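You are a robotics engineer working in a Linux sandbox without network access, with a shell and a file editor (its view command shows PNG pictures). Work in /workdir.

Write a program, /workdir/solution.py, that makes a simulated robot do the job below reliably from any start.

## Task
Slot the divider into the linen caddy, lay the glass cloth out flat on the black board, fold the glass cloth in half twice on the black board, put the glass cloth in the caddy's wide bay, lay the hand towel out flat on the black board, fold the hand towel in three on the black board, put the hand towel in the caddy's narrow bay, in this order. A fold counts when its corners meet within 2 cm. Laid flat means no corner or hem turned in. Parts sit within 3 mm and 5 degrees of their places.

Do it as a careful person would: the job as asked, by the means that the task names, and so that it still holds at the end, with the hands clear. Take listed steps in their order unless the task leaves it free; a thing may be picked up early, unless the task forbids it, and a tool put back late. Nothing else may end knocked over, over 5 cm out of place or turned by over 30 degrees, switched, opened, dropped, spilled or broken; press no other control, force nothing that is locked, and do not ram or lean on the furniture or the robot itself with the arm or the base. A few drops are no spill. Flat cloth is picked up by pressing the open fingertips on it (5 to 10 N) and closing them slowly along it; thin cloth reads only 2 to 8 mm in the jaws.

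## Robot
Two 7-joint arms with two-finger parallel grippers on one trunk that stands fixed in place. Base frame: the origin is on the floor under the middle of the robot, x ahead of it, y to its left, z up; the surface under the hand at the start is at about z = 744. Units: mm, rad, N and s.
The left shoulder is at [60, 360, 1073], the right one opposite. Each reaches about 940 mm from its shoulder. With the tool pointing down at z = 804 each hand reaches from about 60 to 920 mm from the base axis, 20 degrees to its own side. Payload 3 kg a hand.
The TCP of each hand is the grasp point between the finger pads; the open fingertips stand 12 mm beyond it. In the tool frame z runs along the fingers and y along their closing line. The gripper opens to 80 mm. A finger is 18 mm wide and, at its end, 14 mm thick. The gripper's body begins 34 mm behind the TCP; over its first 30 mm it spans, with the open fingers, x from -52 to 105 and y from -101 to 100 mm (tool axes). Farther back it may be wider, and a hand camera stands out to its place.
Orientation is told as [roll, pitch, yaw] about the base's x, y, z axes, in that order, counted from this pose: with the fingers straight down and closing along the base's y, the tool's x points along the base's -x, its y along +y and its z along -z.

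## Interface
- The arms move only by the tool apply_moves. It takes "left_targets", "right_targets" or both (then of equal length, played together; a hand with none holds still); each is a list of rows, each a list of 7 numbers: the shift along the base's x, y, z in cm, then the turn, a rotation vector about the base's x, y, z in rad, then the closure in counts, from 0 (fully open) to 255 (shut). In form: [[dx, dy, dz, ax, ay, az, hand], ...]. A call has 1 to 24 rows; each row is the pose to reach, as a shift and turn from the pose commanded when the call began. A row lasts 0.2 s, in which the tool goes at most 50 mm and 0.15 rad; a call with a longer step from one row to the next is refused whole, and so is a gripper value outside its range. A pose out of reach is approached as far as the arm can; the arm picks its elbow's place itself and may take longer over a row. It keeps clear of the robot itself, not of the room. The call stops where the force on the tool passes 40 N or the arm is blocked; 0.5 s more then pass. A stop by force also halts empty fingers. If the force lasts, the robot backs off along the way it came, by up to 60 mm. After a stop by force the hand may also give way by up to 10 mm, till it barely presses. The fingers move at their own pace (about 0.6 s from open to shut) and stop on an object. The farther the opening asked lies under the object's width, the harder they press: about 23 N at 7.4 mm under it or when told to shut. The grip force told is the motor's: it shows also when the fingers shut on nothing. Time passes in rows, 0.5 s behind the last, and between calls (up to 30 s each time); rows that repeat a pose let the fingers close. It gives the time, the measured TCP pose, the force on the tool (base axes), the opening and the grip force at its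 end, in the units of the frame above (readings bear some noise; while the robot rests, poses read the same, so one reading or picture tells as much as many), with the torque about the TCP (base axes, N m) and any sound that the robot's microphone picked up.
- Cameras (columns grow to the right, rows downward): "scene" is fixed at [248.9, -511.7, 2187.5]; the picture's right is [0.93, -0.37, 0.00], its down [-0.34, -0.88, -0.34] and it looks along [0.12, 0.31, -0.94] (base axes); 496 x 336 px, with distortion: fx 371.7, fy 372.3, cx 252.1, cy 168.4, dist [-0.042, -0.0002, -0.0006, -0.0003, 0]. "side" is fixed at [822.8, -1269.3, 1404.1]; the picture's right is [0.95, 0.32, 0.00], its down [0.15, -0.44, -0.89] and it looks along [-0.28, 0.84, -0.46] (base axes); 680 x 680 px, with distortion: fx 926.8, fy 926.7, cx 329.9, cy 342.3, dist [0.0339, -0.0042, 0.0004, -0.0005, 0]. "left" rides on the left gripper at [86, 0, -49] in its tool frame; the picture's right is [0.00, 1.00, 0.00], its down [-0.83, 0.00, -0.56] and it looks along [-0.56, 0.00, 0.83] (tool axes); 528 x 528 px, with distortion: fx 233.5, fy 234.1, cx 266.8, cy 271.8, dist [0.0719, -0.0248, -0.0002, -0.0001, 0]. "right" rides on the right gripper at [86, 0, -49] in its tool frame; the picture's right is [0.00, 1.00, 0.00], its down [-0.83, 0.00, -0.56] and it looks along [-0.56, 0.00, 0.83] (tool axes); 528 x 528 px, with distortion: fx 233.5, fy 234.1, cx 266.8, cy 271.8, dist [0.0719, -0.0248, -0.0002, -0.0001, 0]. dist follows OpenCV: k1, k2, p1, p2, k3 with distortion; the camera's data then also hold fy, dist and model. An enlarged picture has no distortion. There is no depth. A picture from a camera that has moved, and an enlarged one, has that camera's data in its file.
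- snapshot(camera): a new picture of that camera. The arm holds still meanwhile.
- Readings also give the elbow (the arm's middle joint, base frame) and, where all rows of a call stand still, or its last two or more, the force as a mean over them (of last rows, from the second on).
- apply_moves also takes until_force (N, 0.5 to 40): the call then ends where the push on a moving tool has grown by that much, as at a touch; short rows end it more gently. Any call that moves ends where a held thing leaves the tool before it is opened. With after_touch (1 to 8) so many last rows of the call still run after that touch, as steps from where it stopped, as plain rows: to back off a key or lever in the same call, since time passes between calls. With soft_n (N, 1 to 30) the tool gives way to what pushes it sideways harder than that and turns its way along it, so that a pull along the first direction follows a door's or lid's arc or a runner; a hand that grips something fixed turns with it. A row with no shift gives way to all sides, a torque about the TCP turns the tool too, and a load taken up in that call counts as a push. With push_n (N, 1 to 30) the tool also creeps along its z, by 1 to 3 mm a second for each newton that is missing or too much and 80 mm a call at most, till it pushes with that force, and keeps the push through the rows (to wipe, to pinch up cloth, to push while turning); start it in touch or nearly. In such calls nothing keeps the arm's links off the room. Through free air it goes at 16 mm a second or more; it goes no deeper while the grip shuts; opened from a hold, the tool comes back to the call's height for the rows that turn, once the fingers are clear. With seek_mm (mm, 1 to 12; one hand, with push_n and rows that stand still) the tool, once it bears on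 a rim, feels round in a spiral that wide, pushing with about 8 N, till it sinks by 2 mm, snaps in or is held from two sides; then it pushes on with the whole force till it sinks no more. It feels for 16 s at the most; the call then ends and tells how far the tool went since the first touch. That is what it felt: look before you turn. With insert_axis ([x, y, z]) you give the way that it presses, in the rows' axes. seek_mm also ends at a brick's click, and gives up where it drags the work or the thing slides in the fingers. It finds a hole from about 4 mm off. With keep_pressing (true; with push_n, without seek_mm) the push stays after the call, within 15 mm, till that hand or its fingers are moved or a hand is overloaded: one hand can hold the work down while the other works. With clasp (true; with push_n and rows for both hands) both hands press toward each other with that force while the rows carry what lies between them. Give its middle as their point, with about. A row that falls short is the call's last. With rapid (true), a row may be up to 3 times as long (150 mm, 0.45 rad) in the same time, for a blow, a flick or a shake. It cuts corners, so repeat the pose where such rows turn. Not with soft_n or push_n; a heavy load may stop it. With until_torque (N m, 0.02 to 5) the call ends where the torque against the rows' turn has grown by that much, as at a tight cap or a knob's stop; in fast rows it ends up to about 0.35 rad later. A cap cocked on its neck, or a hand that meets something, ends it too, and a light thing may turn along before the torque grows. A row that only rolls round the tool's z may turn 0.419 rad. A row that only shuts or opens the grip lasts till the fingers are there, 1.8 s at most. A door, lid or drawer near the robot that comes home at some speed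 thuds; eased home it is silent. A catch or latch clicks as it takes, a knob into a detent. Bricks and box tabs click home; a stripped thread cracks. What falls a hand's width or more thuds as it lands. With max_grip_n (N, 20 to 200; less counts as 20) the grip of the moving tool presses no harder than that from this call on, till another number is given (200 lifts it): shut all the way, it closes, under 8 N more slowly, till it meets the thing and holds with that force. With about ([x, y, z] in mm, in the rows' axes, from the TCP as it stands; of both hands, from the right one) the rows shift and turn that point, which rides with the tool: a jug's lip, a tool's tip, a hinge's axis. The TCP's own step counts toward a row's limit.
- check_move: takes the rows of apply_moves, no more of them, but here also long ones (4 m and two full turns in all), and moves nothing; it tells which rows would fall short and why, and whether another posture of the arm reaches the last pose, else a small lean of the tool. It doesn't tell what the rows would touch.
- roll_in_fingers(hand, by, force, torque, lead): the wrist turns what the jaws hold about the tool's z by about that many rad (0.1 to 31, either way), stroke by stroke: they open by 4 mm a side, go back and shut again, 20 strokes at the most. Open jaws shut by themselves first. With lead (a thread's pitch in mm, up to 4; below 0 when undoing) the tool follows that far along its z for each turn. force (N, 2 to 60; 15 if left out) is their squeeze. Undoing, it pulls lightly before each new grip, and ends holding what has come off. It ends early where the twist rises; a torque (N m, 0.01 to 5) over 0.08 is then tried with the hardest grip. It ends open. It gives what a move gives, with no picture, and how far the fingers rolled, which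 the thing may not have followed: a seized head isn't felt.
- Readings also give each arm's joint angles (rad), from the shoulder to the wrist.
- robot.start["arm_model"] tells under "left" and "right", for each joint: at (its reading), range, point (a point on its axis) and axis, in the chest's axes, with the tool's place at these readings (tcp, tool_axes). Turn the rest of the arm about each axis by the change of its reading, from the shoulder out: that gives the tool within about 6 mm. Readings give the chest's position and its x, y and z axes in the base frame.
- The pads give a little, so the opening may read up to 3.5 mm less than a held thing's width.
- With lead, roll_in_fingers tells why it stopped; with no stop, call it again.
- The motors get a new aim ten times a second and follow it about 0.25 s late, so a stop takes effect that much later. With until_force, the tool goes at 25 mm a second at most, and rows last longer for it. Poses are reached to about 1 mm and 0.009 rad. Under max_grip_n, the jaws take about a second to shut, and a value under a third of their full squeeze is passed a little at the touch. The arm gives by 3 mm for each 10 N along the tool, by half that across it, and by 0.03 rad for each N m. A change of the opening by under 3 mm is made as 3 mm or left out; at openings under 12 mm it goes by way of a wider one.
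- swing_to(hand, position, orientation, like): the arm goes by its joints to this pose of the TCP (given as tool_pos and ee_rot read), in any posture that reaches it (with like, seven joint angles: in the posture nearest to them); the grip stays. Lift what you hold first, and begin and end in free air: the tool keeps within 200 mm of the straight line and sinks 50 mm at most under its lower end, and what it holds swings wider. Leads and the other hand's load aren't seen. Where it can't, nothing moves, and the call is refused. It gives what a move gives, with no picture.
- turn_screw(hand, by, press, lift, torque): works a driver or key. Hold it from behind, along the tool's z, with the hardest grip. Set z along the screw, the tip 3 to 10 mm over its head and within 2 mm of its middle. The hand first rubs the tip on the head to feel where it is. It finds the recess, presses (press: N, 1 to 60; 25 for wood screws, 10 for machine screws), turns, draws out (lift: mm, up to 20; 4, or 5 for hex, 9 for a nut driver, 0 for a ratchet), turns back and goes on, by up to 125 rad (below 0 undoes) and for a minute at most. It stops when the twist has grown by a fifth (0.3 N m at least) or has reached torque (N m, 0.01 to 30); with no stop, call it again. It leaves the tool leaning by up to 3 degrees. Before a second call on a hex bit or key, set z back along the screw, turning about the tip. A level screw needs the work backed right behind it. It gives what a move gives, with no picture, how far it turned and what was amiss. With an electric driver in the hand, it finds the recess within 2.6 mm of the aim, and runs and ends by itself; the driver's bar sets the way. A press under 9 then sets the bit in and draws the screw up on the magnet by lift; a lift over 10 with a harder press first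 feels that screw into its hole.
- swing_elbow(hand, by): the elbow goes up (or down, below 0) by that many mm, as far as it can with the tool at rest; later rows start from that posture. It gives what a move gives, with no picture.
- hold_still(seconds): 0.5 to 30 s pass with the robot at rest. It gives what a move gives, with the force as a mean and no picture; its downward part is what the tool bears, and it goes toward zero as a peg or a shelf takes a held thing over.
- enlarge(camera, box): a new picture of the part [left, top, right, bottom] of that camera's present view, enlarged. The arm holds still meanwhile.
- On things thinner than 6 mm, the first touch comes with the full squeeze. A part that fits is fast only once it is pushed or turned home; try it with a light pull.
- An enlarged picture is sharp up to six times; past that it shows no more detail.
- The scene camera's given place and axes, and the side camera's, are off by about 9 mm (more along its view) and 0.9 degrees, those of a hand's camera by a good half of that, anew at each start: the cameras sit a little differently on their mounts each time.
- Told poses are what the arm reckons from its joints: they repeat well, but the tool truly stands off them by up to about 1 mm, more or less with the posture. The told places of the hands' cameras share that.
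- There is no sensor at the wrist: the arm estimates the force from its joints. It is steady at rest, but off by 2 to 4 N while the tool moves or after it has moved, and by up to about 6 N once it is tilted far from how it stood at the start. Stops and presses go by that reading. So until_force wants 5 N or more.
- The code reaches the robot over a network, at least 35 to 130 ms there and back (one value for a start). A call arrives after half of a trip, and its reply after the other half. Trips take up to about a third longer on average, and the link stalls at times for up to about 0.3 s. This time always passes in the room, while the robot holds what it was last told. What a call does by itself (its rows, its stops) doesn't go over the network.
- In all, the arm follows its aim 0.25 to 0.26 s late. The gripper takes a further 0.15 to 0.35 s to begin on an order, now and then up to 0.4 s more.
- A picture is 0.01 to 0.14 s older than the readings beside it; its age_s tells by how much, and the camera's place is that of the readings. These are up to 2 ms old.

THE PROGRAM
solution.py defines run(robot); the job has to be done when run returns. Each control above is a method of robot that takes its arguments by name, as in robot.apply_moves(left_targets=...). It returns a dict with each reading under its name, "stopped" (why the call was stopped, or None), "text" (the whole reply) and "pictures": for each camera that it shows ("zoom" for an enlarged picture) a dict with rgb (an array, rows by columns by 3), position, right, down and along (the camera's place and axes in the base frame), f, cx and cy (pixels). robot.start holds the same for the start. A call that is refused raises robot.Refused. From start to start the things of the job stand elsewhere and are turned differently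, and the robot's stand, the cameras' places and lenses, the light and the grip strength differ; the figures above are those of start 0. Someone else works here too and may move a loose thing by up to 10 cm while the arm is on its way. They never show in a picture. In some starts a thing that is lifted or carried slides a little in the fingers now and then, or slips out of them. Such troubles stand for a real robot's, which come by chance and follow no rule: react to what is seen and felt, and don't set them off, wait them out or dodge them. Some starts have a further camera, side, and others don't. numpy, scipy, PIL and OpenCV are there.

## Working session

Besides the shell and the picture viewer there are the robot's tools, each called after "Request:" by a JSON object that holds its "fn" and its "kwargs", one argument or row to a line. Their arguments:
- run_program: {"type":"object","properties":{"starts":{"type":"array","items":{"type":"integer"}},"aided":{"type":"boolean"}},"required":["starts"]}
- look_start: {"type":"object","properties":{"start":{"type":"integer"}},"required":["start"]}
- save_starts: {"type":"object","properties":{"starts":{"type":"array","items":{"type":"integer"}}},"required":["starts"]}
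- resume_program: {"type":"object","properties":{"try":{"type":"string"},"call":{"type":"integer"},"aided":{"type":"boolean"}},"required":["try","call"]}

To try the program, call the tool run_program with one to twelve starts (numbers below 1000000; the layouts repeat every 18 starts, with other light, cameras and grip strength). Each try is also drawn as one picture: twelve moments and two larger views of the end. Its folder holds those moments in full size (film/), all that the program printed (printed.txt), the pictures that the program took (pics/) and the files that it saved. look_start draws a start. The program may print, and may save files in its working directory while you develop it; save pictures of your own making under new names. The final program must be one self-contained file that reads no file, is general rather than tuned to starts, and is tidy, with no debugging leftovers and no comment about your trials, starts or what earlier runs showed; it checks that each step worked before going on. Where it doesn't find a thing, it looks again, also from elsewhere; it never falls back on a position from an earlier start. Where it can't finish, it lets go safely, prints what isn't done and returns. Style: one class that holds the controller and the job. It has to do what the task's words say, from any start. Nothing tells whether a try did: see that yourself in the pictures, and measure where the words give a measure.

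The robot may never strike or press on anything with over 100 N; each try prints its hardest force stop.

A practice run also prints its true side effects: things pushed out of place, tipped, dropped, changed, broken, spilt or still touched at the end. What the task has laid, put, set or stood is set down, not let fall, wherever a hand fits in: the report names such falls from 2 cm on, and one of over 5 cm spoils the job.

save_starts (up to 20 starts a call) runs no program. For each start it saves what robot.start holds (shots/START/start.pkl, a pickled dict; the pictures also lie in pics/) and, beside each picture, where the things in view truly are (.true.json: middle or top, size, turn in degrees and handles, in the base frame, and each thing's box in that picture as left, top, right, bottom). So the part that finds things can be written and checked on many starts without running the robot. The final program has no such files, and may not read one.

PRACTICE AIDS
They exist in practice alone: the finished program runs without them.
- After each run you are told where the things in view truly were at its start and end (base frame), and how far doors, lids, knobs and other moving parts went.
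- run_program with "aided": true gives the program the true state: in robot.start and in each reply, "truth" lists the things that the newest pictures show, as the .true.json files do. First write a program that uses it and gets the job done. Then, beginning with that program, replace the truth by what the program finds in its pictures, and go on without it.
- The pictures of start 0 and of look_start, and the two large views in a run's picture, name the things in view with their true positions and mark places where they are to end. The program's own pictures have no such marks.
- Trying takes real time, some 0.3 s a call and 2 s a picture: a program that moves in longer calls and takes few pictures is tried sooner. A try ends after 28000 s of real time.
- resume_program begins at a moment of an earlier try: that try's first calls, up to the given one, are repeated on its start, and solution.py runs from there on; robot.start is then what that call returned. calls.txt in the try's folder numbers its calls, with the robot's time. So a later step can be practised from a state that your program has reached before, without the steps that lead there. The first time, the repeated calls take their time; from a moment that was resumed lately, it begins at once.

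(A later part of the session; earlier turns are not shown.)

View /workdir/view/a.png

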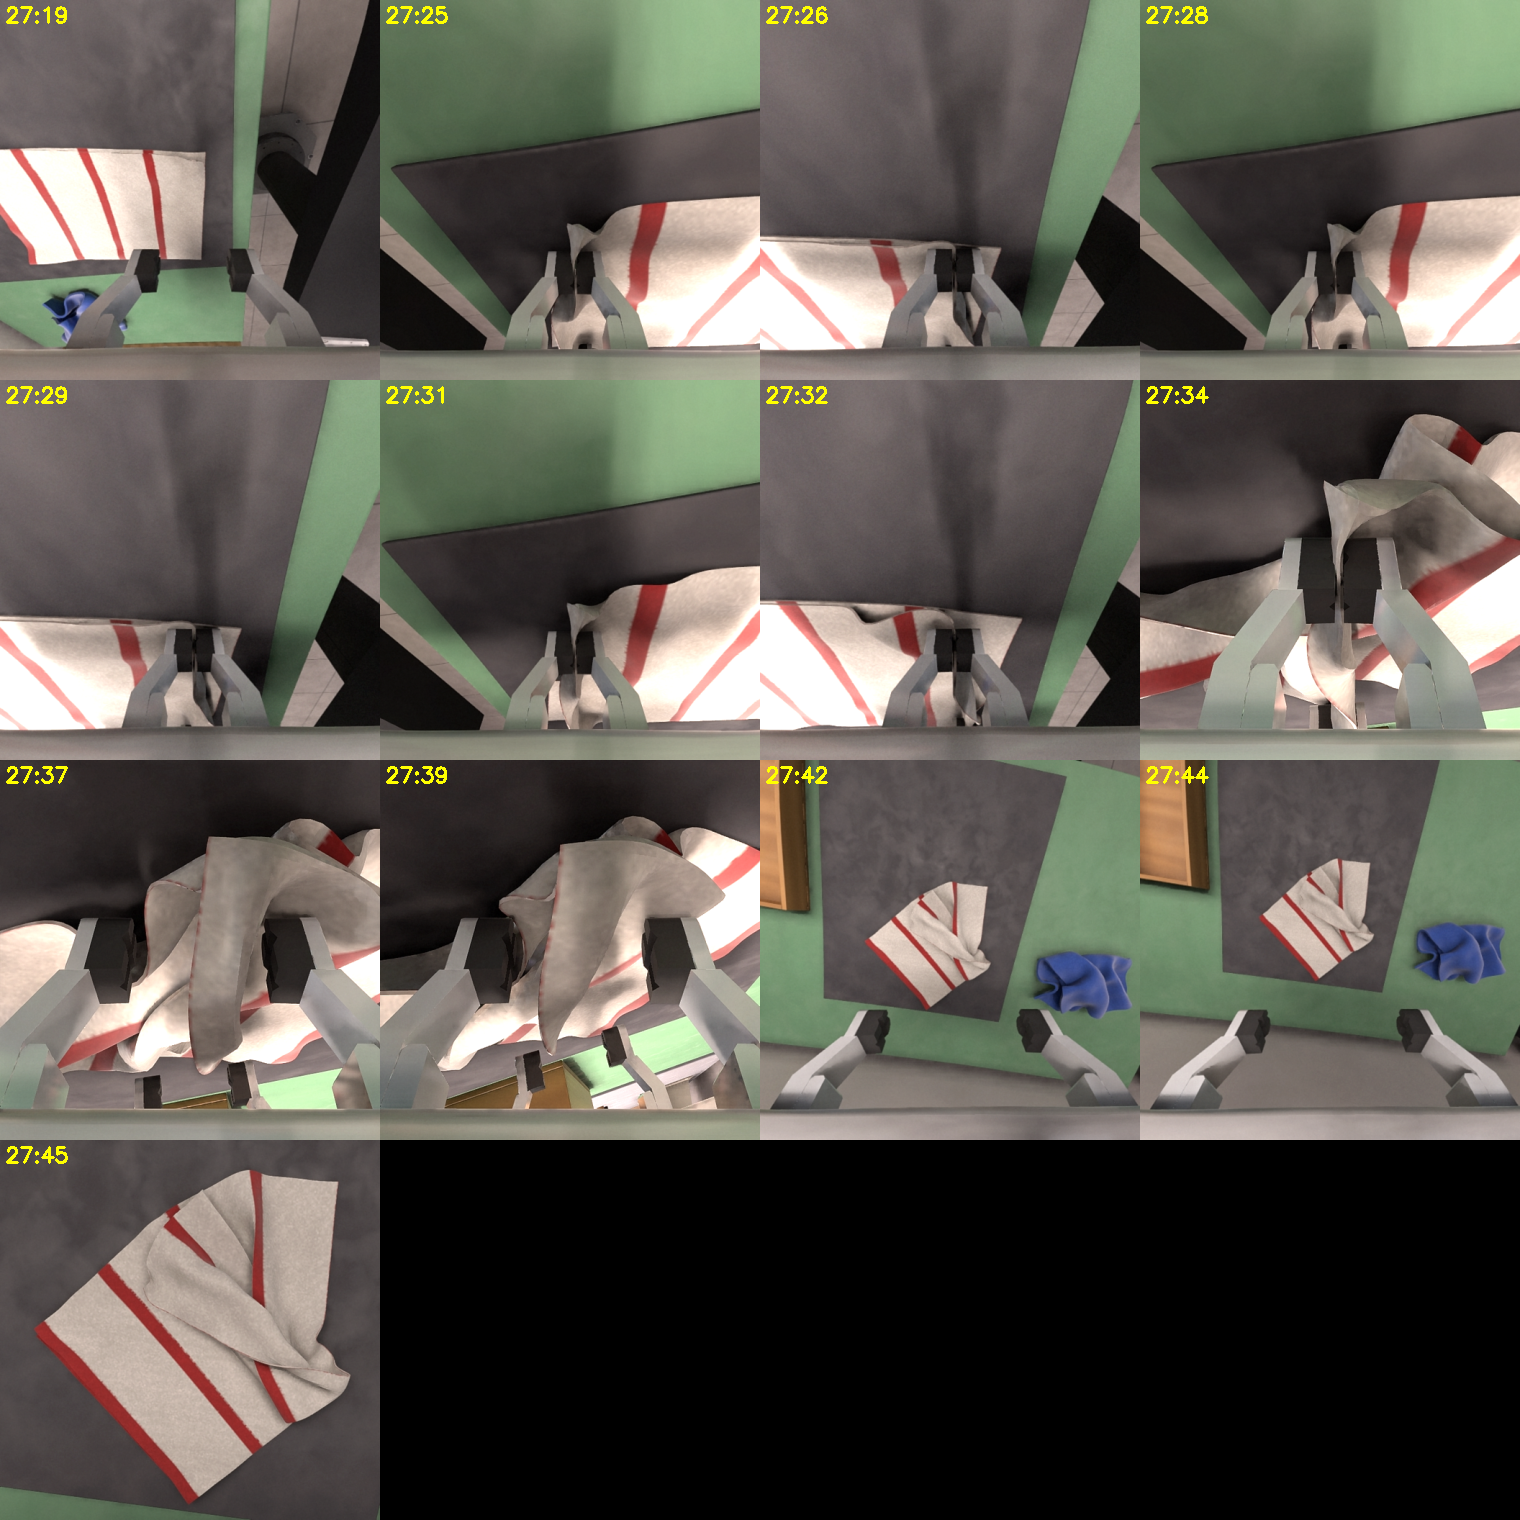

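```bash
cd /workdir && wc -l src/*.py && cat src/a_head.py src/c_motion.py
```

```text
   161 src/a_head.py
   310 src/b1_view.py
   174 src/b2_cloth.py
   255 src/c_motion.py
   132 src/d_look.py
   159 src/d_z_divider.py
    71 src/dev.py
   137 src/e_pinch.py
   274 src/f_spread.py
   155 src/g_fold.py
   104 src/h_stow.py
    50 src/i_job.py
     4 src/z_run.py
  1986 total
"""Fit a linen caddy's divider, then spread, fold and stow a glass cloth and a hand towel.

Lengths are in mm, angles in rad, places in the robot's base frame.
"""
from collections import namedtuple
from itertools import combinations, product

import cv2
import numpy as np
from scipy import ndimage
from scipy.optimize import least_squares
from scipy.spatial.transform import Rotation

STEPS = ("slot the divider into the caddy", "lay the glass cloth out flat", "fold the glass cloth in half twice",
         "put the glass cloth in the wide bay", "lay the hand towel out flat", "fold the hand towel in three",
         "put the hand towel in the narrow bay")

HANDS = ("left", "right")
SIDE = {"left": 1.0, "right": -1.0}
OTHER = {"left": "right", "right": "left"}
TOOL_DOWN = np.diag([-1.0, 1.0, -1.0])
UP = np.array([0.0, 0.0, 1.0])

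# The arm.
UPPER_ARM, FOREARM, WRIST_OFFSET, HAND_LENGTH = 326.6, 392.8, 88.0, 207.0
WRIST_FAR, WRIST_NEAR, WRIST_OUT = 709.0, 205.0, 145.0
YAW_RANGE = (-3.45, 1.9)                # of the left tool against its arm; mirrored on the right
FINGERTIP = 12.0                        # beyond the TCP
GIVE = 0.3                              # mm for each N along the tool
CAMERA_MOUNT = np.array([86.0, 0.0, -48.0])
FINGER_ROW, PALM_ROW = 0.22, 0.68       # a hand's own parts show below these slopes in its picture
HAND_SPHERES = np.array([[0, 0, -250, 50], [0, 0, -200, 50], [0, 0, -150, 48], [0, 0, -110, 50], [0, 0, -65, 36],
                         [42, -42, -130, 32], [-38, 0, -95, 24], [0, 40, -65, 36], [0, -40, -65, 36],
                         [0, 76, -65, 34], [0, -76, -65, 34], [88, 0, -55, 28], [0, 18, -5, 18], [0, -18, -5, 18]], float)
UNDERSIDE = np.array([[x, y, -34.0] for x in (-52, -10, 34) for y in np.linspace(-101, 101, 15)]
                     + [[x, y, -34.0] for x in (66, 86, 105) for y in (-22, 0, 22)])    # of gripper and camera

# The workplace.
BOARD_Z, TABLE_Z = 744.0, 740.0
RIM_Z, CADDY_FLOOR_Z, CADDY_WALL = 795.0, 746.0, 8.0
CADDY_SIZE = np.array([306.0, 374.0])
SLOT_OFFSET = 23.0                      # from the caddy's middle
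DIVIDER_SIZE, DIVIDER_HEIGHT = np.array([288.0, 12.0]), 52.0

# Handling.
TRAVEL_Z = 890.0
BETWEEN_HANDS = np.array([520.0, 0.0])   # where both hands work best together
ARM_GAP = 22.0                          # kept between the arms
HEM_INSET = 12.0                        # a corner is pinched so far along its hem
CREASE_INSET = 38.0                     # and so far if it lies on a crease, which a pinch would kink
HEM_SLACK = 1.5                         # each hand gives so much, as a taut hem snaps aside when let go
HEM_LIP = 29.0                          # the strip along a pinched hem that stands upright in the fingers
HEM_FOOT = 15.0                         # how far that strip stands out under the fingertips
DOUBLE_NIP = (32.0, 2.9, 10.0)          # bite, pressed thickness and gap with which two hems are pinched at once
RIDGE = 60.0                            # so much of a folded cloth's end is pinched up to carry it
PINCH_DRAW = 8.0                        # closing draws the cloth so far toward the pinch
PINCH_PUSH = 7.5                        # N
HANDS_APART = 135.0                     # along a divider that one hand passes to the other
DIVIDER_BITE = 13.0                     # the TCP under the divider's top

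# A cloth: its sides, how thick one layer is, how much of a hem the fingers take, its layers once folded, and
# for each fold how far ahead of the fingers the hem comes to lie.
Cloth = namedtuple("Cloth", "name long short layer bite layers throws")
GLASS_CLOTH = Cloth("glass cloth", 427.0, 309.0, 2.0, 26.0, 4, (40.0, 52.0))
HAND_TOWEL = Cloth("hand towel", 354.0, 244.0, 3.7, 27.0, 3, (35.0, 31.0))

# A tool pose: TCP, turn about the vertical, opening, and lean (a rotation vector; None: as reach needs).
Pose = namedtuple("Pose", "at yaw opening lean", defaults=(None, None, None))

# A tip of a cloth's outline: its place, the ways along its two edges, the angle between these, how much
# it looks like a corner that lies open, and how often it has been tried.
Tip = namedtuple("Tip", "at edges angle square misses", defaults=(0.0,))

# A planned hang: how awkward it is, the tips, their nips and poses, the stages up and down, and the place.
Hang = namedtuple("Hang", "cost tips nips poses up down place")

# A planned fold: how awkward it is, the corners that move, their nips and poses, the stages that lift them,
# the arch that follows, the corners that stay, and the footprint and the layers that result.
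Fold = namedtuple("Fold", "cost near nips poses up arch far after layers")

# The way of two hands over a fold: where the fingertips end, the direction, the height, the yaws, and by
# how much the hands lean on the way so as to see ahead.
Arch = namedtuple("Arch", "goals way rise yaws peek")

# A planned carry of a folded cloth: how awkward it is, the packet with its first side toward the end that is
# held, the nip and its pose, the stages that lift it, and the direction and yaw with which it is laid down.
Carry = namedtuple("Carry", "cost packet nips poses up way yaw")


class Trouble(Exception):
    """A step did not work."""


def unit(v):
    v = np.asarray(v, float)
    return v / max(np.linalg.norm(v), 1e-9)


def heading(angle):
    return np.array([np.cos(angle), np.sin(angle)])


def angle_of(v):
    return float(np.arctan2(v[1], v[0]))


def normal_of(v):
    return np.array([-v[1], v[0]])


def wrap(angle, period=2 * np.pi):
    return (angle + period / 2) % period - period / 2


def count_near(places, xy):
    return sum(np.linalg.norm(place - xy) < 60 for place in places)


def loft(cloth, layers):
    """How high so many layers of a cloth lie when nothing presses them."""
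    return (1.8 * layers - 0.6) * cloth.layer


def at_height(xy, z):
    return np.array([xy[0], xy[1], z], float)


def turn(vector):
    return cv2.Rodrigues(np.asarray(vector, float))[0]


def turn_between(first, second):
    return Rotation.from_matrix(second @ first.T).as_rotvec()


def tool_axes(yaw, lean):
    return turn(lean) @ turn(yaw * UP) @ TOOL_DOWN


def lean_toward(way):
    """The lean that points the fingers toward a level direction, by as many rad as that is long."""
    return at_height(-normal_of(way), 0.0)


def fingertips(pose):
    return pose.at + FINGERTIP * tool_axes(pose.yaw, pose.lean)[:, 2]


class Nip(namedtuple("Nip", "at closing opening dip cost astride", defaults=(0.0, 0.0, False))):
    """A way to pinch cloth: where, along what line and from what opening the fingers close, by what angle the
    finger behind dips under the one ahead, how much less it is liked than the best way, and whether both
    fingers stand beside the cloth."""

    @staticmethod
    def at_edge(at, inward, bite, thickness, gap=14.0):
        """One finger on the cloth and one beside it, which turns the edge up between them."""
        return Nip(at + (bite - gap) / 2 * inward, inward, bite + gap, (thickness - 1.2) / (bite + gap + 14))

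    def fingers(self):
        return self.at + np.outer((1, -1), self.closing) * (self.opening / 2 + 7)


class LinenJob:
    """The controller and the job."""

    def __init__(self, robot):
        self.robot = robot
        self.state = robot.start
        chest = np.array(robot.start["chest position"])
        self.shoulder = {h: chest + robot.start["arm_model"][h]["point"][0] for h in HANDS}
        self.opening = {h: 80.0 for h in HANDS}
        self.sunk = {h: 0.0 for h in HANDS}
        self.mount = {h: np.zeros(6) for h in HANDS}
        self.tint = {}
        self.held = []
        self.arm_room = ARM_GAP
        self.table = self.board = self.caddy = self.slot = self.heap = None

    # ------------------------------------------------------------------ arm geometry

    def tcp(self, hand):
        return np.array(self.state[hand + "_tool_pos"], float)

    def axes(self, hand):
        return Rotation.from_euler("xyz", self.state[hand + "_ee_rot"]).as_matrix() @ TOOL_DOWN

    def width(self, hand):
        return float(self.state[hand + "_width"])

    def force(self, hand):
        return np.array(self.state[hand + "_force"], float)

    def bearing(self, hand, at):
        return angle_of(np.asarray(at)[:2] - self.shoulder[hand][:2])

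    def pose(self, hand):
        """The present pose, with the yaw counted within the wrist's range."""
        at, axes = self.tcp(hand), self.axes(hand)
        cross = np.cross(-UP, axes[:, 2])
        lean = unit(cross) * np.arctan2(np.linalg.norm(cross), -axes[2, 2])
        yaw = angle_of((turn(-lean) @ axes @ TOOL_DOWN)[:, 0])
        middle = self.bearing(hand, at) + SIDE[hand] * np.mean(YAW_RANGE)
        return Pose(at, middle + wrap(yaw - middle), self.opening[hand], lean)

    def yaws(self, hand, at, yaw, period=np.pi):
        """Those of the equivalent yaws that the wrist can take at a place."""
        bearing = self.bearing(hand, at)
        options = bearing + wrap(yaw - bearing, period) + period * np.arange(-2, 3)
        return [y for y in options if YAW_RANGE[0] <= SIDE[hand] * (y - bearing) <= YAW_RANGE[1]]

    def needed_lean(self, hand, at):
        """The least outward lean of the fingers with which a place is reached; None if there is none."""
        offset = np.asarray(at) - self.shoulder[hand]
        tilt = np.linspace(-0.7, 1.3, 401)
        out = np.hypot(*offset[:2]) - HAND_LENGTH * np.sin(tilt) - WRIST_OFFSET * np.cos(tilt)
        up = offset[2] + HAND_LENGTH * np.cos(tilt) - WRIST_OFFSET * np.sin(tilt)
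        span = np.hypot(out, up)
        fits = tilt[(span <= WRIST_FAR) & (span >= WRIST_NEAR) & (out >= WRIST_OUT)]
        return float(fits[np.argmin(np.abs(fits))]) if len(fits) else None

    def lean_for(self, hand, at):
        tilt = self.needed_lean(hand, at)
        if tilt is None:
            raise Trouble("a place is out of the %s hand's reach" % hand)
        return lean_toward(heading(self.bearing(hand, at)) * tilt)

    def wrist(self, hand, at, along):
        """Where the wrist is, from the shoulder, with the TCP at a place and the fingers along a direction."""
        offset = at - HAND_LENGTH * along - self.shoulder[hand]
        return offset - WRIST_OFFSET * unit(offset - (offset @ along) * along)

    def reaches(self, hand, pose):
        wrist = self.wrist(hand, pose.at, tool_axes(pose.yaw, pose.lean)[:, 2])
        twist = SIDE[hand] * (pose.yaw - self.bearing(hand, pose.at))
        return (WRIST_NEAR <= np.linalg.norm(wrist) <= WRIST_FAR and np.hypot(*wrist[:2]) >= WRIST_OUT
                and YAW_RANGE[0] <= twist <= YAW_RANGE[1])

    def clears(self, pose):
        """Whether gripper and camera keep off the table and the caddy in a pose."""
        under = pose.at + UNDERSIDE @ tool_axes(pose.yaw, pose.lean).T
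        return bool(np.all(under[:, 2] > np.where(self.caddy.outside(under) < 6, RIM_Z + 1.5, BOARD_Z + 9)))

    def fitted(self, hand, point, yaw, lean, axis):
        """The pose with the fingertips at a point that leans about an axis no further than it must; or None."""
        for tilt in np.outer(np.arange(33) * 0.04, (1, -1)).ravel()[1:]:
            leaning = lean + tilt * axis
            pose = Pose(point - FINGERTIP * tool_axes(yaw, leaning)[:, 2], yaw, None, leaning)
            if self.reaches(hand, pose) and self.clears(pose):
                return pose
        return None

    def stance(self, points, yaws, dips=None, lean=0.0):
        """Poses that bring the fingertips of one hand or both to points; None if there are none.

        Hands that come close lean apart. With dips, a hand leans by these along its closing line and by no more.
        """
        for splay in np.arange(5) * 0.08:
            poses = {}
            for hand, point in points.items():
                wish = lean + lean_toward(splay * unit(points.get(OTHER[hand], point) - point))
                axis = lean_toward(heading(yaws[hand] if dips else self.bearing(hand, point)))
                poses[hand] = self.fitted(hand, point, yaws[hand], (wish @ axis) * axis + dips[hand] if dips else wish, axis)
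                if poses[hand] is None:
                    return None
            if len(poses) == 1 or self.arm_gap(poses) > self.arm_room:
                return poses
        return None

    def arm_spheres(self, hand, pose):
        """Spheres (x, y, z, radius) that cover forearm, wrist, gripper and camera in a pose."""
        lean = self.lean_for(hand, pose.at) if pose.lean is None else pose.lean
        axes, shoulder = tool_axes(pose.yaw, lean), self.shoulder[hand]
        wrist = self.wrist(hand, pose.at, axes[:, 2])
        span, ahead = np.linalg.norm(wrist), unit(wrist)
        foot = (UPPER_ARM ** 2 - FOREARM ** 2 + span ** 2) / (2 * span)
        elbow = foot * ahead + np.sqrt(max(UPPER_ARM ** 2 - foot ** 2, 0)) * unit(UP - ahead[2] * ahead)
        plate = at_height(unit(normal_of(ahead)), 0.0)
        links = [[*(shoulder + wrist + t * (elbow - wrist) + aside * plate), radius]
                 for t, aside, radius in ((0, 0, 58), (0, 80, 50), (0.17, 75, 48), (0.35, 55, 48), (0.45, 0, 60),
                                          (0.63, 0, 65), (0.8, 0, 80), (1, 0, 100))]
        return np.vstack([links, np.c_[pose.at + HAND_SPHERES[:, :3] @ axes.T, HAND_SPHERES[:, 3]]])

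    def arm_gap(self, poses):
        """The clearance between the two arms in these poses."""
        a, b = (self.arm_spheres(hand, poses[hand]) for hand in HANDS)
        return float((np.linalg.norm(a[:, None, :3] - b[None, :, :3], axis=2) - a[:, None, 3] - b[None, :, 3]).min())

    # ------------------------------------------------------------------ moving

    def apply(self, rows, **options):
        """Play rows of (TCP, tool axes, opening) for one hand or both."""
        for hand, poses in rows.items():
            axes = self.axes(hand)
            origin = self.tcp(hand) + self.sunk[hand] * axes[:, 2]
            options[hand + "_targets"] = [
                [*((at - origin) / 10).tolist(), *turn_between(axes, aim).tolist(), int(round(255 * (1 - gap / 80)))]
                for at, aim, gap in poses]
        self.state = self.robot.apply_moves(**options)
        for hand, poses in rows.items():
            self.opening[hand] = poses[-1][2]
            self.sunk[hand] = 0.0 if self.state["stopped"] else GIVE * options.get("push_n", 0.0)
        return self.state["stopped"]

    def leg(self, hand, start, end, count):
        """Rows that lead from one pose to the next."""
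        rest = start.lean - self.lean_for(hand, start.at) if end.lean is None else None
        rows = []
        for t in np.arange(count + 1) / count:
            at = start.at + t * (end.at - start.at)
            if end.lean is None:
                lean = self.lean_for(hand, at) + (1 - t) * rest
            else:
                lean = start.lean + t * (end.lean - start.lean)
            rows.append((at, tool_axes(start.yaw + t * (end.yaw - start.yaw), lean), end.opening))
        return rows, end._replace(lean=lean)

    def move(self, stages, pace=44.0, **options):
        """Lead hands through stages of {hand: pose}, at so many mm a row. Returns why it stopped, if it did."""
        rapid = pace > 46
        turn_pace = 0.36 if rapid else 0.135
        now = {hand: self.pose(hand) for hand in stages[0]}
        rows = {hand: [] for hand in now}
        for stage in stages:
            goals = {hand: Pose(now[hand].at if goal.at is None else np.asarray(goal.at, float),
                                now[hand].yaw if goal.yaw is None else goal.yaw,
                                now[hand].opening if goal.opening is None else goal.opening, goal.lean)
                     for hand, goal in stage.items()}
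            count = max(1, *(int(np.ceil(np.linalg.norm(goals[h].at - now[h].at) / pace)) for h in now))
            while True:
                legs = {hand: self.leg(hand, now[hand], goals[hand], count) for hand in now}
                widest = max(np.linalg.norm(turn_between(a[1], b[1]))
                             for part, _ in legs.values() for a, b in zip(part, part[1:]))
                if widest <= turn_pace:
                    break
                count = max(count + 1, int(count * widest / turn_pace))
            for hand, (part, now[hand]) in legs.items():
                rows[hand] += part[1:]
        if rapid:
            options["rapid"] = True
        while all(rows.values()):
            stopped = self.apply({hand: rows[hand][:24] for hand in now}, **options)
            misses = np.max([[np.linalg.norm(self.tcp(hand) - at) for at, _, _ in rows[hand][:24]] for hand in now], axis=0)
            reached = 24 if misses[-1] < 12 else np.argmin(misses)
            if stopped or not reached:
                return stopped or "fell short"
            rows = {hand: rows[hand][reached:] for hand in now}
        return None

    def go(self, stages, pace=44.0):
        """A move that has to arrive."""
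        stopped = self.move(stages, pace)
        if stopped:
            raise Trouble("a move ended early: %s" % stopped)

    def grip(self, hands, openings, **options):
        """Work the fingers where the hands stand."""
        return self.apply({hand: [(self.tcp(hand) + self.sunk[hand] * self.axes(hand)[:, 2], self.axes(hand), gap)
                                  for gap in openings] for hand in hands}, **options)

    def rest_pose(self, hand):
        at = at_height(self.shoulder[hand][:2] + 400 * heading(0.75 * SIDE[hand]), 1080)
        return Pose(at, 0.0, 80.0, np.zeros(3))

    def camera_pose(self, hand, eye, yaw, tilt):
        """The pose that puts a hand's camera at a place, the fingers tilted back under it by an angle."""
        lean = lean_toward(-heading(yaw) * tilt)
        return Pose(eye - tool_axes(yaw, lean) @ CAMERA_MOUNT, yaw, 80.0, lean)

    def route_gap(self, stages):
        """The least clearance between the arms on the way through pairs of poses."""
        return min(self.arm_gap({h: Pose(*(p + t * (q - p) for p, q in zip(a[h], b[h]))) for h in HANDS})
                   for a, b in zip(stages, stages[1:]) for t in np.linspace(0, 1, 10))

    def travel(self, goals):
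        """Take empty hands to poses by way of free air; a hand without one is parked. Returns why it stopped, if it did."""
        def shifted(poses, apart):
            across = at_height(unit((poses["left"].at - poses["right"].at)[:2]), 0.0)
            moved = {}
            for hand, pose in poses.items():
                pose = pose._replace(at=at_height(pose.at, max(pose.at[2], TRAVEL_Z)))
                aside = pose._replace(at=pose.at + SIDE[hand] * apart * across)
                moved[hand] = aside if self.reaches(hand, aside) else pose
            return moved

        def parked(hand, pose):
            rest = self.rest_pose(hand)
            return rest._replace(yaw=self.bearing(hand, rest.at) + pose.yaw - self.bearing(hand, pose.at))

        goals = {hand: goals.get(hand) or self.rest_pose(hand) for hand in HANDS}
        now = {hand: self.pose(hand) for hand in HANDS}
        first, last, out, back = shifted(now, 0), shifted(goals, 0), shifted(now, 90), shifted(goals, 90)
        detours = [[], [back], [out], [out, back]] + [[{**first, h: back[h]}, back] for h in HANDS]
        detours.append([out] + [{h: parked(h, poses[h]) for h in HANDS} for poses in (now, goals)] + [back])
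        wanted = min(50, self.arm_gap(first) - 3, self.arm_gap(last) - 3)
        detour = next((d for d in detours if self.route_gap([first, *d, last]) > wanted), detours[-1])
        stages = [first] * int(min(p.at[2] for p in now.values()) < TRAVEL_Z - 30) + detour + [last]
        stages += [goals] * int(min(p.at[2] for p in goals.values()) < TRAVEL_Z)
        return self.move(stages, 100.0)

    def untwist(self):
        """Bring back up an elbow that has swung aside, as the clearance between the arms counts on that."""
        for hand in HANDS:
            pose, angles = self.pose(hand), self.state[hand + "_joint angles"]
            ahead = unit(self.wrist(hand, pose.at, self.axes(hand)[:, 2])[:2])
            elbow = self.state[hand + "_elbow"] - self.shoulder[hand]
            if abs(elbow[:2] @ normal_of(ahead)) > 110 or abs(angles[2]) > 1.0:
                base = -SIDE[hand] * angle_of(ahead)
                like = [base, np.arctan2(elbow[:2] @ ahead, elbow[2]) - 0.255, 0.0, angles[3], 0.0, angles[5],
                        base + SIDE[hand] * pose.yaw]
                self.log("untwist", hand, elbow[:2] @ normal_of(ahead), angles)
                try:
                    self.state = self.robot.swing_to(hand=hand, position=pose.at.tolist(), like=[float(a) for a in like],
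                                                     orientation=list(self.state[hand + "_ee_rot"]))
                except self.robot.Refused:
                    continue
                self.log("untwisted", self.state[hand + "_joint angles"])
```

```bash
cd /workdir && cat src/e_pinch.py src/g_fold.py
```

```text
    # ------------------------------------------------------------------ pinching cloth

    def surface(self, nip):
        """The height of what lies under the higher of the two fingers."""
        return self.level(nip.fingers(), 9.0)

    def nips(self, cloth, outline, tip, toward=None):
        """The ways to pinch a tip of the cloth; toward is where the other hand will hold it."""
        inward = unit(tip.edges[0] + tip.edges[1])
        nips = []
        if tip.square > 0.4:
            for along, across in (tip.edges, tip.edges[::-1]):
                nips.append(Nip.at_edge(tip.at + HEM_INSET * along, across, cloth.bite, cloth.layer)._replace(cost=tip.misses))
        for skew in (0.0, 0.4, -0.4, 0.8, -0.8):
            closing = heading(angle_of(inward) + np.pi / 2 + skew)
            cost = 0.5 * abs(skew) + 1.3 * (tip.square > 0.4)
            for depth in (32.0, 24.0):
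                low, high = outline.span(tip.at + depth * inward, closing)
                if high - low < 68:
                    at = tip.at + depth * inward + (low + high) / 2 * closing
                    nips.append(Nip(at, closing, min(high - low + 24, 80.0), 0.0, cost + 0.5 * tip.misses, True))
                    break
            if high - low > 50:
                nips.append(Nip(tip.at + 36 * inward, closing, 54.0, 0.0, cost + 0.3))
        for nip in nips:
            crowded = self.heap is not None and self.heap.outside(nip.fingers()).min() < 8
            yield nip._replace(cost=nip.cost + 2.0 * crowded + (0.0 if toward is None else 0.9 * abs(nip.closing @ toward) ** 2))

    def pinch_stances(self, nips, thickness):
        """Every set of poses in which the hands can make these nips, each with how awkward it is."""
        points = {h: at_height(nip.at, self.surface(nip) + thickness) for h, nip in nips.items()}
        dips = {h: lean_toward(nip.dip * nip.closing) for h, nip in nips.items()}
        for yaws in product(*(self.yaws(h, nip.at, angle_of(nip.closing) - np.pi / 2) for h, nip in nips.items())):
            poses = self.stance(points, dict(zip(nips, yaws)), dips)
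            if poses:
                yield sum(nips[h].cost + 2 * np.linalg.norm(poses[h].lean - dips[h]) for h in nips), poses

    def holds(self, hand):
        return self.opening[hand] == 0 and self.width(hand) > 0.45

    @staticmethod
    def over(nips, poses, height):
        """The poses with the open fingertips a height over their nips."""
        return {h: p._replace(at=p.at + (height + 9 * np.linalg.norm(p.lean)) * UP, opening=nips[h].opening)
                for h, p in poses.items()}

    def press(self, nips, poses, slack, then=()):
        """Press the open fingertips down, from slack mm over the poses on; then go through some openings.

        False if the hands haven't got there; two hands then keep farther apart the next time.
        """
        if self.move([self.over(nips, poses, slack + 12), self.over(nips, poses, slack)], 30.0) == "fell short":
            self.arm_room += 12.0 * (len(poses) > 1)
            self.log("PRESS FELL SHORT", self.arm_room, self.state["text"][:200])
            self.move([self.shifted(poses, 100 * UP)])
            return False
        self.apply({h: [(self.tcp(h), self.axes(h), gap) for gap in [nips[h].opening] * int(3 + slack / 3) + list(then)]
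                    for h in poses}, push_n=PINCH_PUSH)
        return True

    def pinch(self, nips, poses, slack, lift):
        """Press the open fingertips down, close them along the cloth and lift.

        Returns whether every hand holds; if not, all have let go again.
        """
        astride = any(nip.astride for nip in nips.values())
        if not self.press(nips, poses, slack, [] if astride else [0.0, 0.0]):
            return False
        if astride:
            self.apply({h: [(self.tcp(h) + (0.4 if nip.astride else -self.sunk[h]) * UP, self.axes(h), gap)
                            for gap in (nip.opening, 0.0, 0.0)] for h, nip in nips.items()})
        if max(map(self.width, poses)) > 25:
            self.grip(poses, [0.0])
        self.log("pinched", [(h, nips[h].dip > 0, fingertips(self.pose(h))[2] - self.surface(nips[h]), self.width(h), self.state[h + "_finger_force"], self.force(h)[2]) for h in poses])
        self.move([self.shifted(poses, lift)])
        self.log("lifted", [self.width(h) for h in poses])
        if all(map(self.holds, poses)):
            return True
        self.put_back(nips, poses)
        return False

    def put_back(self, nips, poses):
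        """Lower whatever has been pinched up to where it lay, and let go."""
        if any(map(self.holds, poses)):
            self.move([{h: p._replace(at=p.at + at_height(-4 * nips[h].closing * (nips[h].dip > 0), 5)) for h, p in poses.items()}], 24.0)
        self.let_go(poses)

    def shifted(self, hands, shift):
        """The stage in which hands have moved on by a shift without turning."""
        return {h: self.pose(h)._replace(at=self.tcp(h) + shift) for h in hands}

    def let_go(self, hands, away=(0.0, 0.0), opening=60.0):
        """Open the fingers and draw them off the cloth; a leaning hand rises as they part."""
        rise = max(abs(self.axes(h)[2, 1]) for h in hands) * opening / 2
        if rise > 3:
            self.grip(hands, [max(map(self.width, hands)) + 14])
            self.move([self.shifted(hands, at_height(0.5 * np.asarray(away), rise))])
        self.grip(hands, [opening])
        self.move([self.shifted(hands, at_height(away, height)) for height in (28, 110)])

    def lay_hem(self, way, tilted, opening, stroked):
        """Let go of a hem that stands upright on its foot under both hands, and stroke it over forward.

        The fingers open when they are so far ahead and down as tilted says, and go on to stroked.
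        """
        def stage(ahead, down):
            return self.stance({h: fingertips(pose) + at_height(ahead * way, -down) for h, pose in start.items()},
                               {h: pose.yaw for h, pose in start.items()}) or self.shifted(HANDS, 0.0)

        start = {h: self.pose(h) for h in HANDS}
        self.move([stage(*tilted)], 12.0)
        self.dbg("tilted")
        self.grip(HANDS, [opening])
        self.dbg("opened")
        self.move([stage(*stroked)], 12.0)
        self.dbg("stroked")
        self.move([self.shifted(HANDS, height * UP) for height in (28, 110)])

    def slide(self, start, goal, thickness):
        """Press on folded cloth and slide it from one footprint to another."""
        swing, options = wrap(goal.yaw - start.yaw), []
        for hand in HANDS:
            nips = {hand: Nip(start.world((-25, 0)), start.axes[1], 70.0)}
            for cost, poses in self.pinch_stances(nips, thickness):
                end = self.stance({hand: at_height(goal.world((-25, 0)), fingertips(poses[hand])[2])},
                                  {hand: poses[hand].yaw + swing}, {hand: np.zeros(3)})
                if end:
                    options.append((cost + 2 * np.linalg.norm(end[hand].lean) + 0.05 * abs(end[hand].yaw), hand, nips, poses, end))
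        if not options:
            raise Trouble("the cloth lies out of reach")
        _, hand, nips, poses, end = min(options, key=lambda option: option[0])
        if not self.travel(self.over(nips, poses, 70)) and self.press(nips, poses, 7.0):
            sunk = (poses[hand].at - self.tcp(hand))[2] + self.sunk[hand]
            self.move([{hand: end[hand]._replace(at=end[hand].at - sunk * UP)}], 20.0, push_n=PINCH_PUSH - 1)
            self.log("slid", fingertips(self.pose(hand)), self.force(hand))
            self.move([self.shifted([hand], 100 * UP)])

    # ------------------------------------------------------------------ folding

    def measure(self, cloth, frame, layers):
        """The outline and the corners of a folded cloth that should have the size of a footprint and lie about there."""
        outline = self.find_cloth(cloth, frame.middle, 380.0, layers)
        corners, blunt = outline.corners(frame.yaw)
        errors = side_lengths(corners) - np.tile(frame.size, 2)
        self.dbg("measured", outline=outline.points, layers=layers, size=frame.size, errors=errors, blunt=blunt, strays=outline.strays(corners), corners=corners.round().tolist())
        if np.abs(errors * (2, 1, 2, 1)).max() > self.leeway or outline.strays(corners) > self.leeway * 0.4:
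            raise Trouble("the %s isn't folded true" % cloth.name)
        return outline, corners

    def approach(self, cloth, outline, plan, wary):
        """Take the hands over their nips; if wary, False where the cloth no longer lies within its outline."""
        if self.travel(self.over(plan.nips, plan.poses, 135)):
            return False
        shown = np.concatenate([outline.edges_shown(self.picture(hand), cloth) for hand in plan.nips])
        self.dbg("pair", shown=np.mean(shown), count=len(shown), nips={h: tuple(n) for h, n in plan.nips.items()})
        return not wary or np.sum(~shown) <= 0.2 * len(shown)

    def shove(self, cloth, frame, layers, toward, plan_next):
        """Slide a folded cloth toward a place, as far as the board goes and turned as best suits the next step.

        Returns its new footprint.
        """
        best = np.inf, None
        for swing in sorted(np.arange(6, -7, -1) * 0.29, key=abs):
            goal = Frame(self.board.middle, frame.yaw + swing, frame.size)
            room = self.board.size / 2 - 32 - np.abs(self.board.local(goal.corners())).max(axis=0)
            if 0.2 * abs(swing) < best[0] and room.min() >= 0:
                goal = goal._replace(middle=self.board.world(np.clip(self.board.local(toward), -room, room)))
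                plans = [plan_next(goal._replace(yaw=goal.yaw + play)) for play in (-0.12, 0.12)]
                cost = 0.2 * abs(swing) + max(plan.cost if plan else np.inf for plan in plans)
                best = (cost, goal) if cost < best[0] - 0.05 else best
        if best[1] is None:
            raise Trouble("the %s can't be brought within reach" % cloth.name)
        self.slide(frame, best[1], layers * cloth.layer / 2)
        return best[1]

    def arch_stages(self, arch):
        """The stages over the fold, halfway down, just short of the goals, and on them; None for one out of reach."""
        for back, up, tilt in ((0.95 * arch.rise, 0.92 * arch.rise, arch.peek), (0.45 * arch.rise, 0.6 * arch.rise, arch.peek),
                               (14.0, 14.0, arch.peek), (0.0, 0.0, 0.0)):
            points = {h: goal + at_height(-back * arch.way, up) for h, goal in arch.goals.items()}
            yield self.stance(points, arch.yaws, lean=lean_toward(tilt * arch.way))

    def fold_options(self, cloth, near, far, insets, layers, pull):
        """The ways to carry two corners, one for each hand, over toward two others so that so many layers result.

        As it is lifted, the cloth is pulled back by a distance, which may bring the far corners within reach.
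        """
        held, short_of = layers // 2, (cloth.long / 3 + 3) * (cloth.layers - layers == 1)
        span, across = np.mean([far[h] - near[h] for h in HANDS], axis=0), unit(near["left"] - near["right"])
        way, length = unit(span), np.linalg.norm(span)
        far = {h: far[h] - max(pull, PINCH_DRAW) * way for h in HANDS}
        after = Frame.around([at - back * way for at in far.values() for back in (0, (length + short_of) / 2)], angle_of(way))
        if pull and self.board.outside(after.corners()[::3]).max() > max(*self.board.outside(list(near.values())), -10):
            return
        nips = {h: Nip.at_edge(near[h] - SIDE[h] * insets[h] * across, way, *((cloth.bite, cloth.layer), DOUBLE_NIP)[held - 1])
                for h in HANDS}
        z, rise = BOARD_Z + loft(cloth, layers) + HEM_FOOT, (length - short_of) / 2 - HEM_LIP
        runs = {h: (far[h] - nips[h].at) @ way - short_of - cloth.throws[layers > 2] for h in HANDS}
        goals = {h: at_height(nips[h].at + runs[h] * way - SIDE[h] * HEM_SLACK * across, z) for h in HANDS}
        lifts = (34.0, BOARD_Z + 48), (0.45 * rise - pull / 1.2 if pull else 0.7 * rise, z + 0.85 * rise)
        for cost, poses in self.pinch_stances(nips, held * cloth.layer):
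            yaws = {h: poses[h].yaw for h in HANDS}
            arch = Arch(goals, way, rise, yaws, 0.3 * (short_of > 0))
            beyond = self.stance({h: goals[h] + at_height(60 * way, -8.0) for h in HANDS}, yaws)
            up = beyond and [self.stance({h: at_height(nips[h].at + ahead * way, height) for h in HANDS}, yaws) for ahead, height in lifts]
            if beyond and all(up) and all(self.arch_stages(arch)):
                cost += sum(0.2 * SIDE[h] * heading(yaws[h]) @ across + 0.2 + 2 * np.linalg.norm(beyond[h].lean) for h in HANDS)
                cost += pull / 200 + max(60 - min(self.arm_gap(poses), self.arm_gap(beyond)), 0) / 40
                yield Fold(cost, near, nips, poses, up, arch, far, after, layers)

    def plan_fold(self, cloth, corners, layers):
        """The best fold into so many layers across the side between the first two corners; None if there is none.

        Before a fold into four layers that side is the crease. A fold into three carries the second corner toward
        the first; any other may go either way.
        """
        insets = np.repeat((CREASE_INSET, HEM_INSET + 3) if layers == 4 else (HEM_INSET, HEM_INSET), 2)
        ends, options = [[1, 2], [2, 1]] + [[0, 3], [3, 0]] * (layers != 3), []
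        for end, pull in product(np.array(ends), (0.0, 60.0, 120.0, 180.0) if layers == 2 else (0.0,)):
            if abs(wrap(angle_of(corners[end[0]] - corners[end[1]]) - 1.25)) < 1.7:
                near, far, inset = (dict(zip(HANDS, pair)) for pair in (corners[end], corners[end ^ 1], insets[end]))
                options += self.fold_options(cloth, near, far, inset, layers, pull)
        return min(options, key=lambda plan: plan.cost, default=None)

    def stays_behind(self, hand, cloth, plan):
        """Whether a hand that has lifted a corner still sees cloth where that lay."""
        view, inward = self.picture(hand), unit(plan.near[OTHER[hand]] - plan.near[hand])
        patch = plan.near[hand] + np.arange(-2.0, 12.0)[:, None, None] * plan.arch.way + np.arange(4.0, 22.0)[:, None] * inward
        there, beside = (cloth_shade(view.colours(patch - aside * inward, BOARD_Z), cloth) for aside in (0.0, 38.0))
        self.dbg("behind", hand=hand, shade=np.percentile(there - np.median(beside), [10, 40, 60, 90]).round(2).tolist(), w=self.width(hand), f=self.state[hand + "_finger_force"])
        return np.mean(there > np.median(beside) + 0.4) > 0.4

    def take_corners(self, cloth, plan):
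        """Pinch two corners with all their layers and lift them a little; False if they lie on the board again."""
        if not self.pinch(plan.nips, plan.poses, 4.0, at_height(8 * plan.arch.way, 25)):
            return False
        self.move(plan.up[:1], 24.0)
        if all(map(self.holds, HANDS)) and not (plan.layers == 4 and any(self.stays_behind(h, cloth, plan) for h in HANDS)):
            return True
        self.put_back(plan.nips, plan.poses)
        return False

    def corner_shift(self, hand, cloth, expected, way, across):
        """How far from where it is expected a hand's camera sees a corner, ahead and to the left; nan if unseen."""
        view = self.picture(hand)
        view.last_row = 0.3
        return corner_seen(view, cloth, self.board, expected, np.array([way, SIDE[hand] * across])) * (1, SIDE[hand])

    def fold(self, cloth, outline, plan, wary):
        """Carry two corners over, steering by the two that stay; False if it hasn't taken them up."""
        if not (self.approach(cloth, outline, plan, wary) and self.take_corners(cloth, plan)):
            return False
        arch, way = plan.arch, plan.arch.way
        across = normal_of(way) * np.sign(normal_of(way) @ (plan.far["left"] - plan.far["right"]))
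        offsets = {h: at_height(plan.far[h], outline.z) - arch.goals[h] for h in HANDS}
        stages = list(self.arch_stages(arch))
        for look in range(4):
            self.move(stages[1:3] if look else [plan.up[1], stages[0]], 24.0)
            seen = np.array([self.corner_shift(h, cloth, arch.goals[h] + offsets[h], way, across) for h in HANDS])
            self.dbg("fold top", seen=seen.tolist())
            ahead, aside = np.nan_to_num(np.where(np.isnan(seen), seen[::-1], seen)).T
            arch = arch._replace(goals={h: arch.goals[h] + at_height(ahead[k] * way + aside.mean() * across, 0.0)
                                        for k, h in enumerate(HANDS)})
            stages = [new or old for new, old in zip(self.arch_stages(arch), stages)]
            if look and ahead.max() < 10:
                break
        self.move(stages[3:], 15.0)
        self.dbg("fold down", way=way, w=[self.width(h) for h in HANDS])
        self.lay_hem(way, (19.0, 8.0), 40.0, (56.0, 8.0))
        self.held = list(plan.after.corners()[::3]) * 3
        return True

    def fold_again(self, cloth, sheet):
        """Make the second fold of a cloth that lies about a footprint, its hems ahead.

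        Returns the packet's footprint, with its first side leading to an end that has only hems.
        """
        for attempt in range(8):
            outline, corners = self.measure(cloth, sheet, 2)
            sheet = Frame.through(corners)._replace(size=sheet.size)
            corners = np.roll(corners, int(cloth is GLASS_CLOTH), axis=0)
            plan = self.plan_fold(cloth, corners, cloth.layers) if self.board.outside(corners).max() < -10 else None
            self.log("second fold", plan and plan.cost)
            if plan is None or plan.cost > 0.6 + 2.5 * (attempt > 0 or cloth is HAND_TOWEL):
                lying = Frame.through(corners)
                goal = self.shove(cloth, lying, 2, BETWEEN_HANDS, lambda frame: self.plan_fold(cloth, frame.corners(), cloth.layers))
                sheet = Frame(goal.middle, sheet.yaw + goal.yaw - lying.yaw, sheet.size)
            elif self.fold(cloth, outline, plan, attempt % 3 < 2):
                return plan.after.facing(sheet.yaw + np.pi / 2 * (cloth is HAND_TOWEL))
        raise Trouble("the %s can't be taken up for its second fold" % cloth.name)
```

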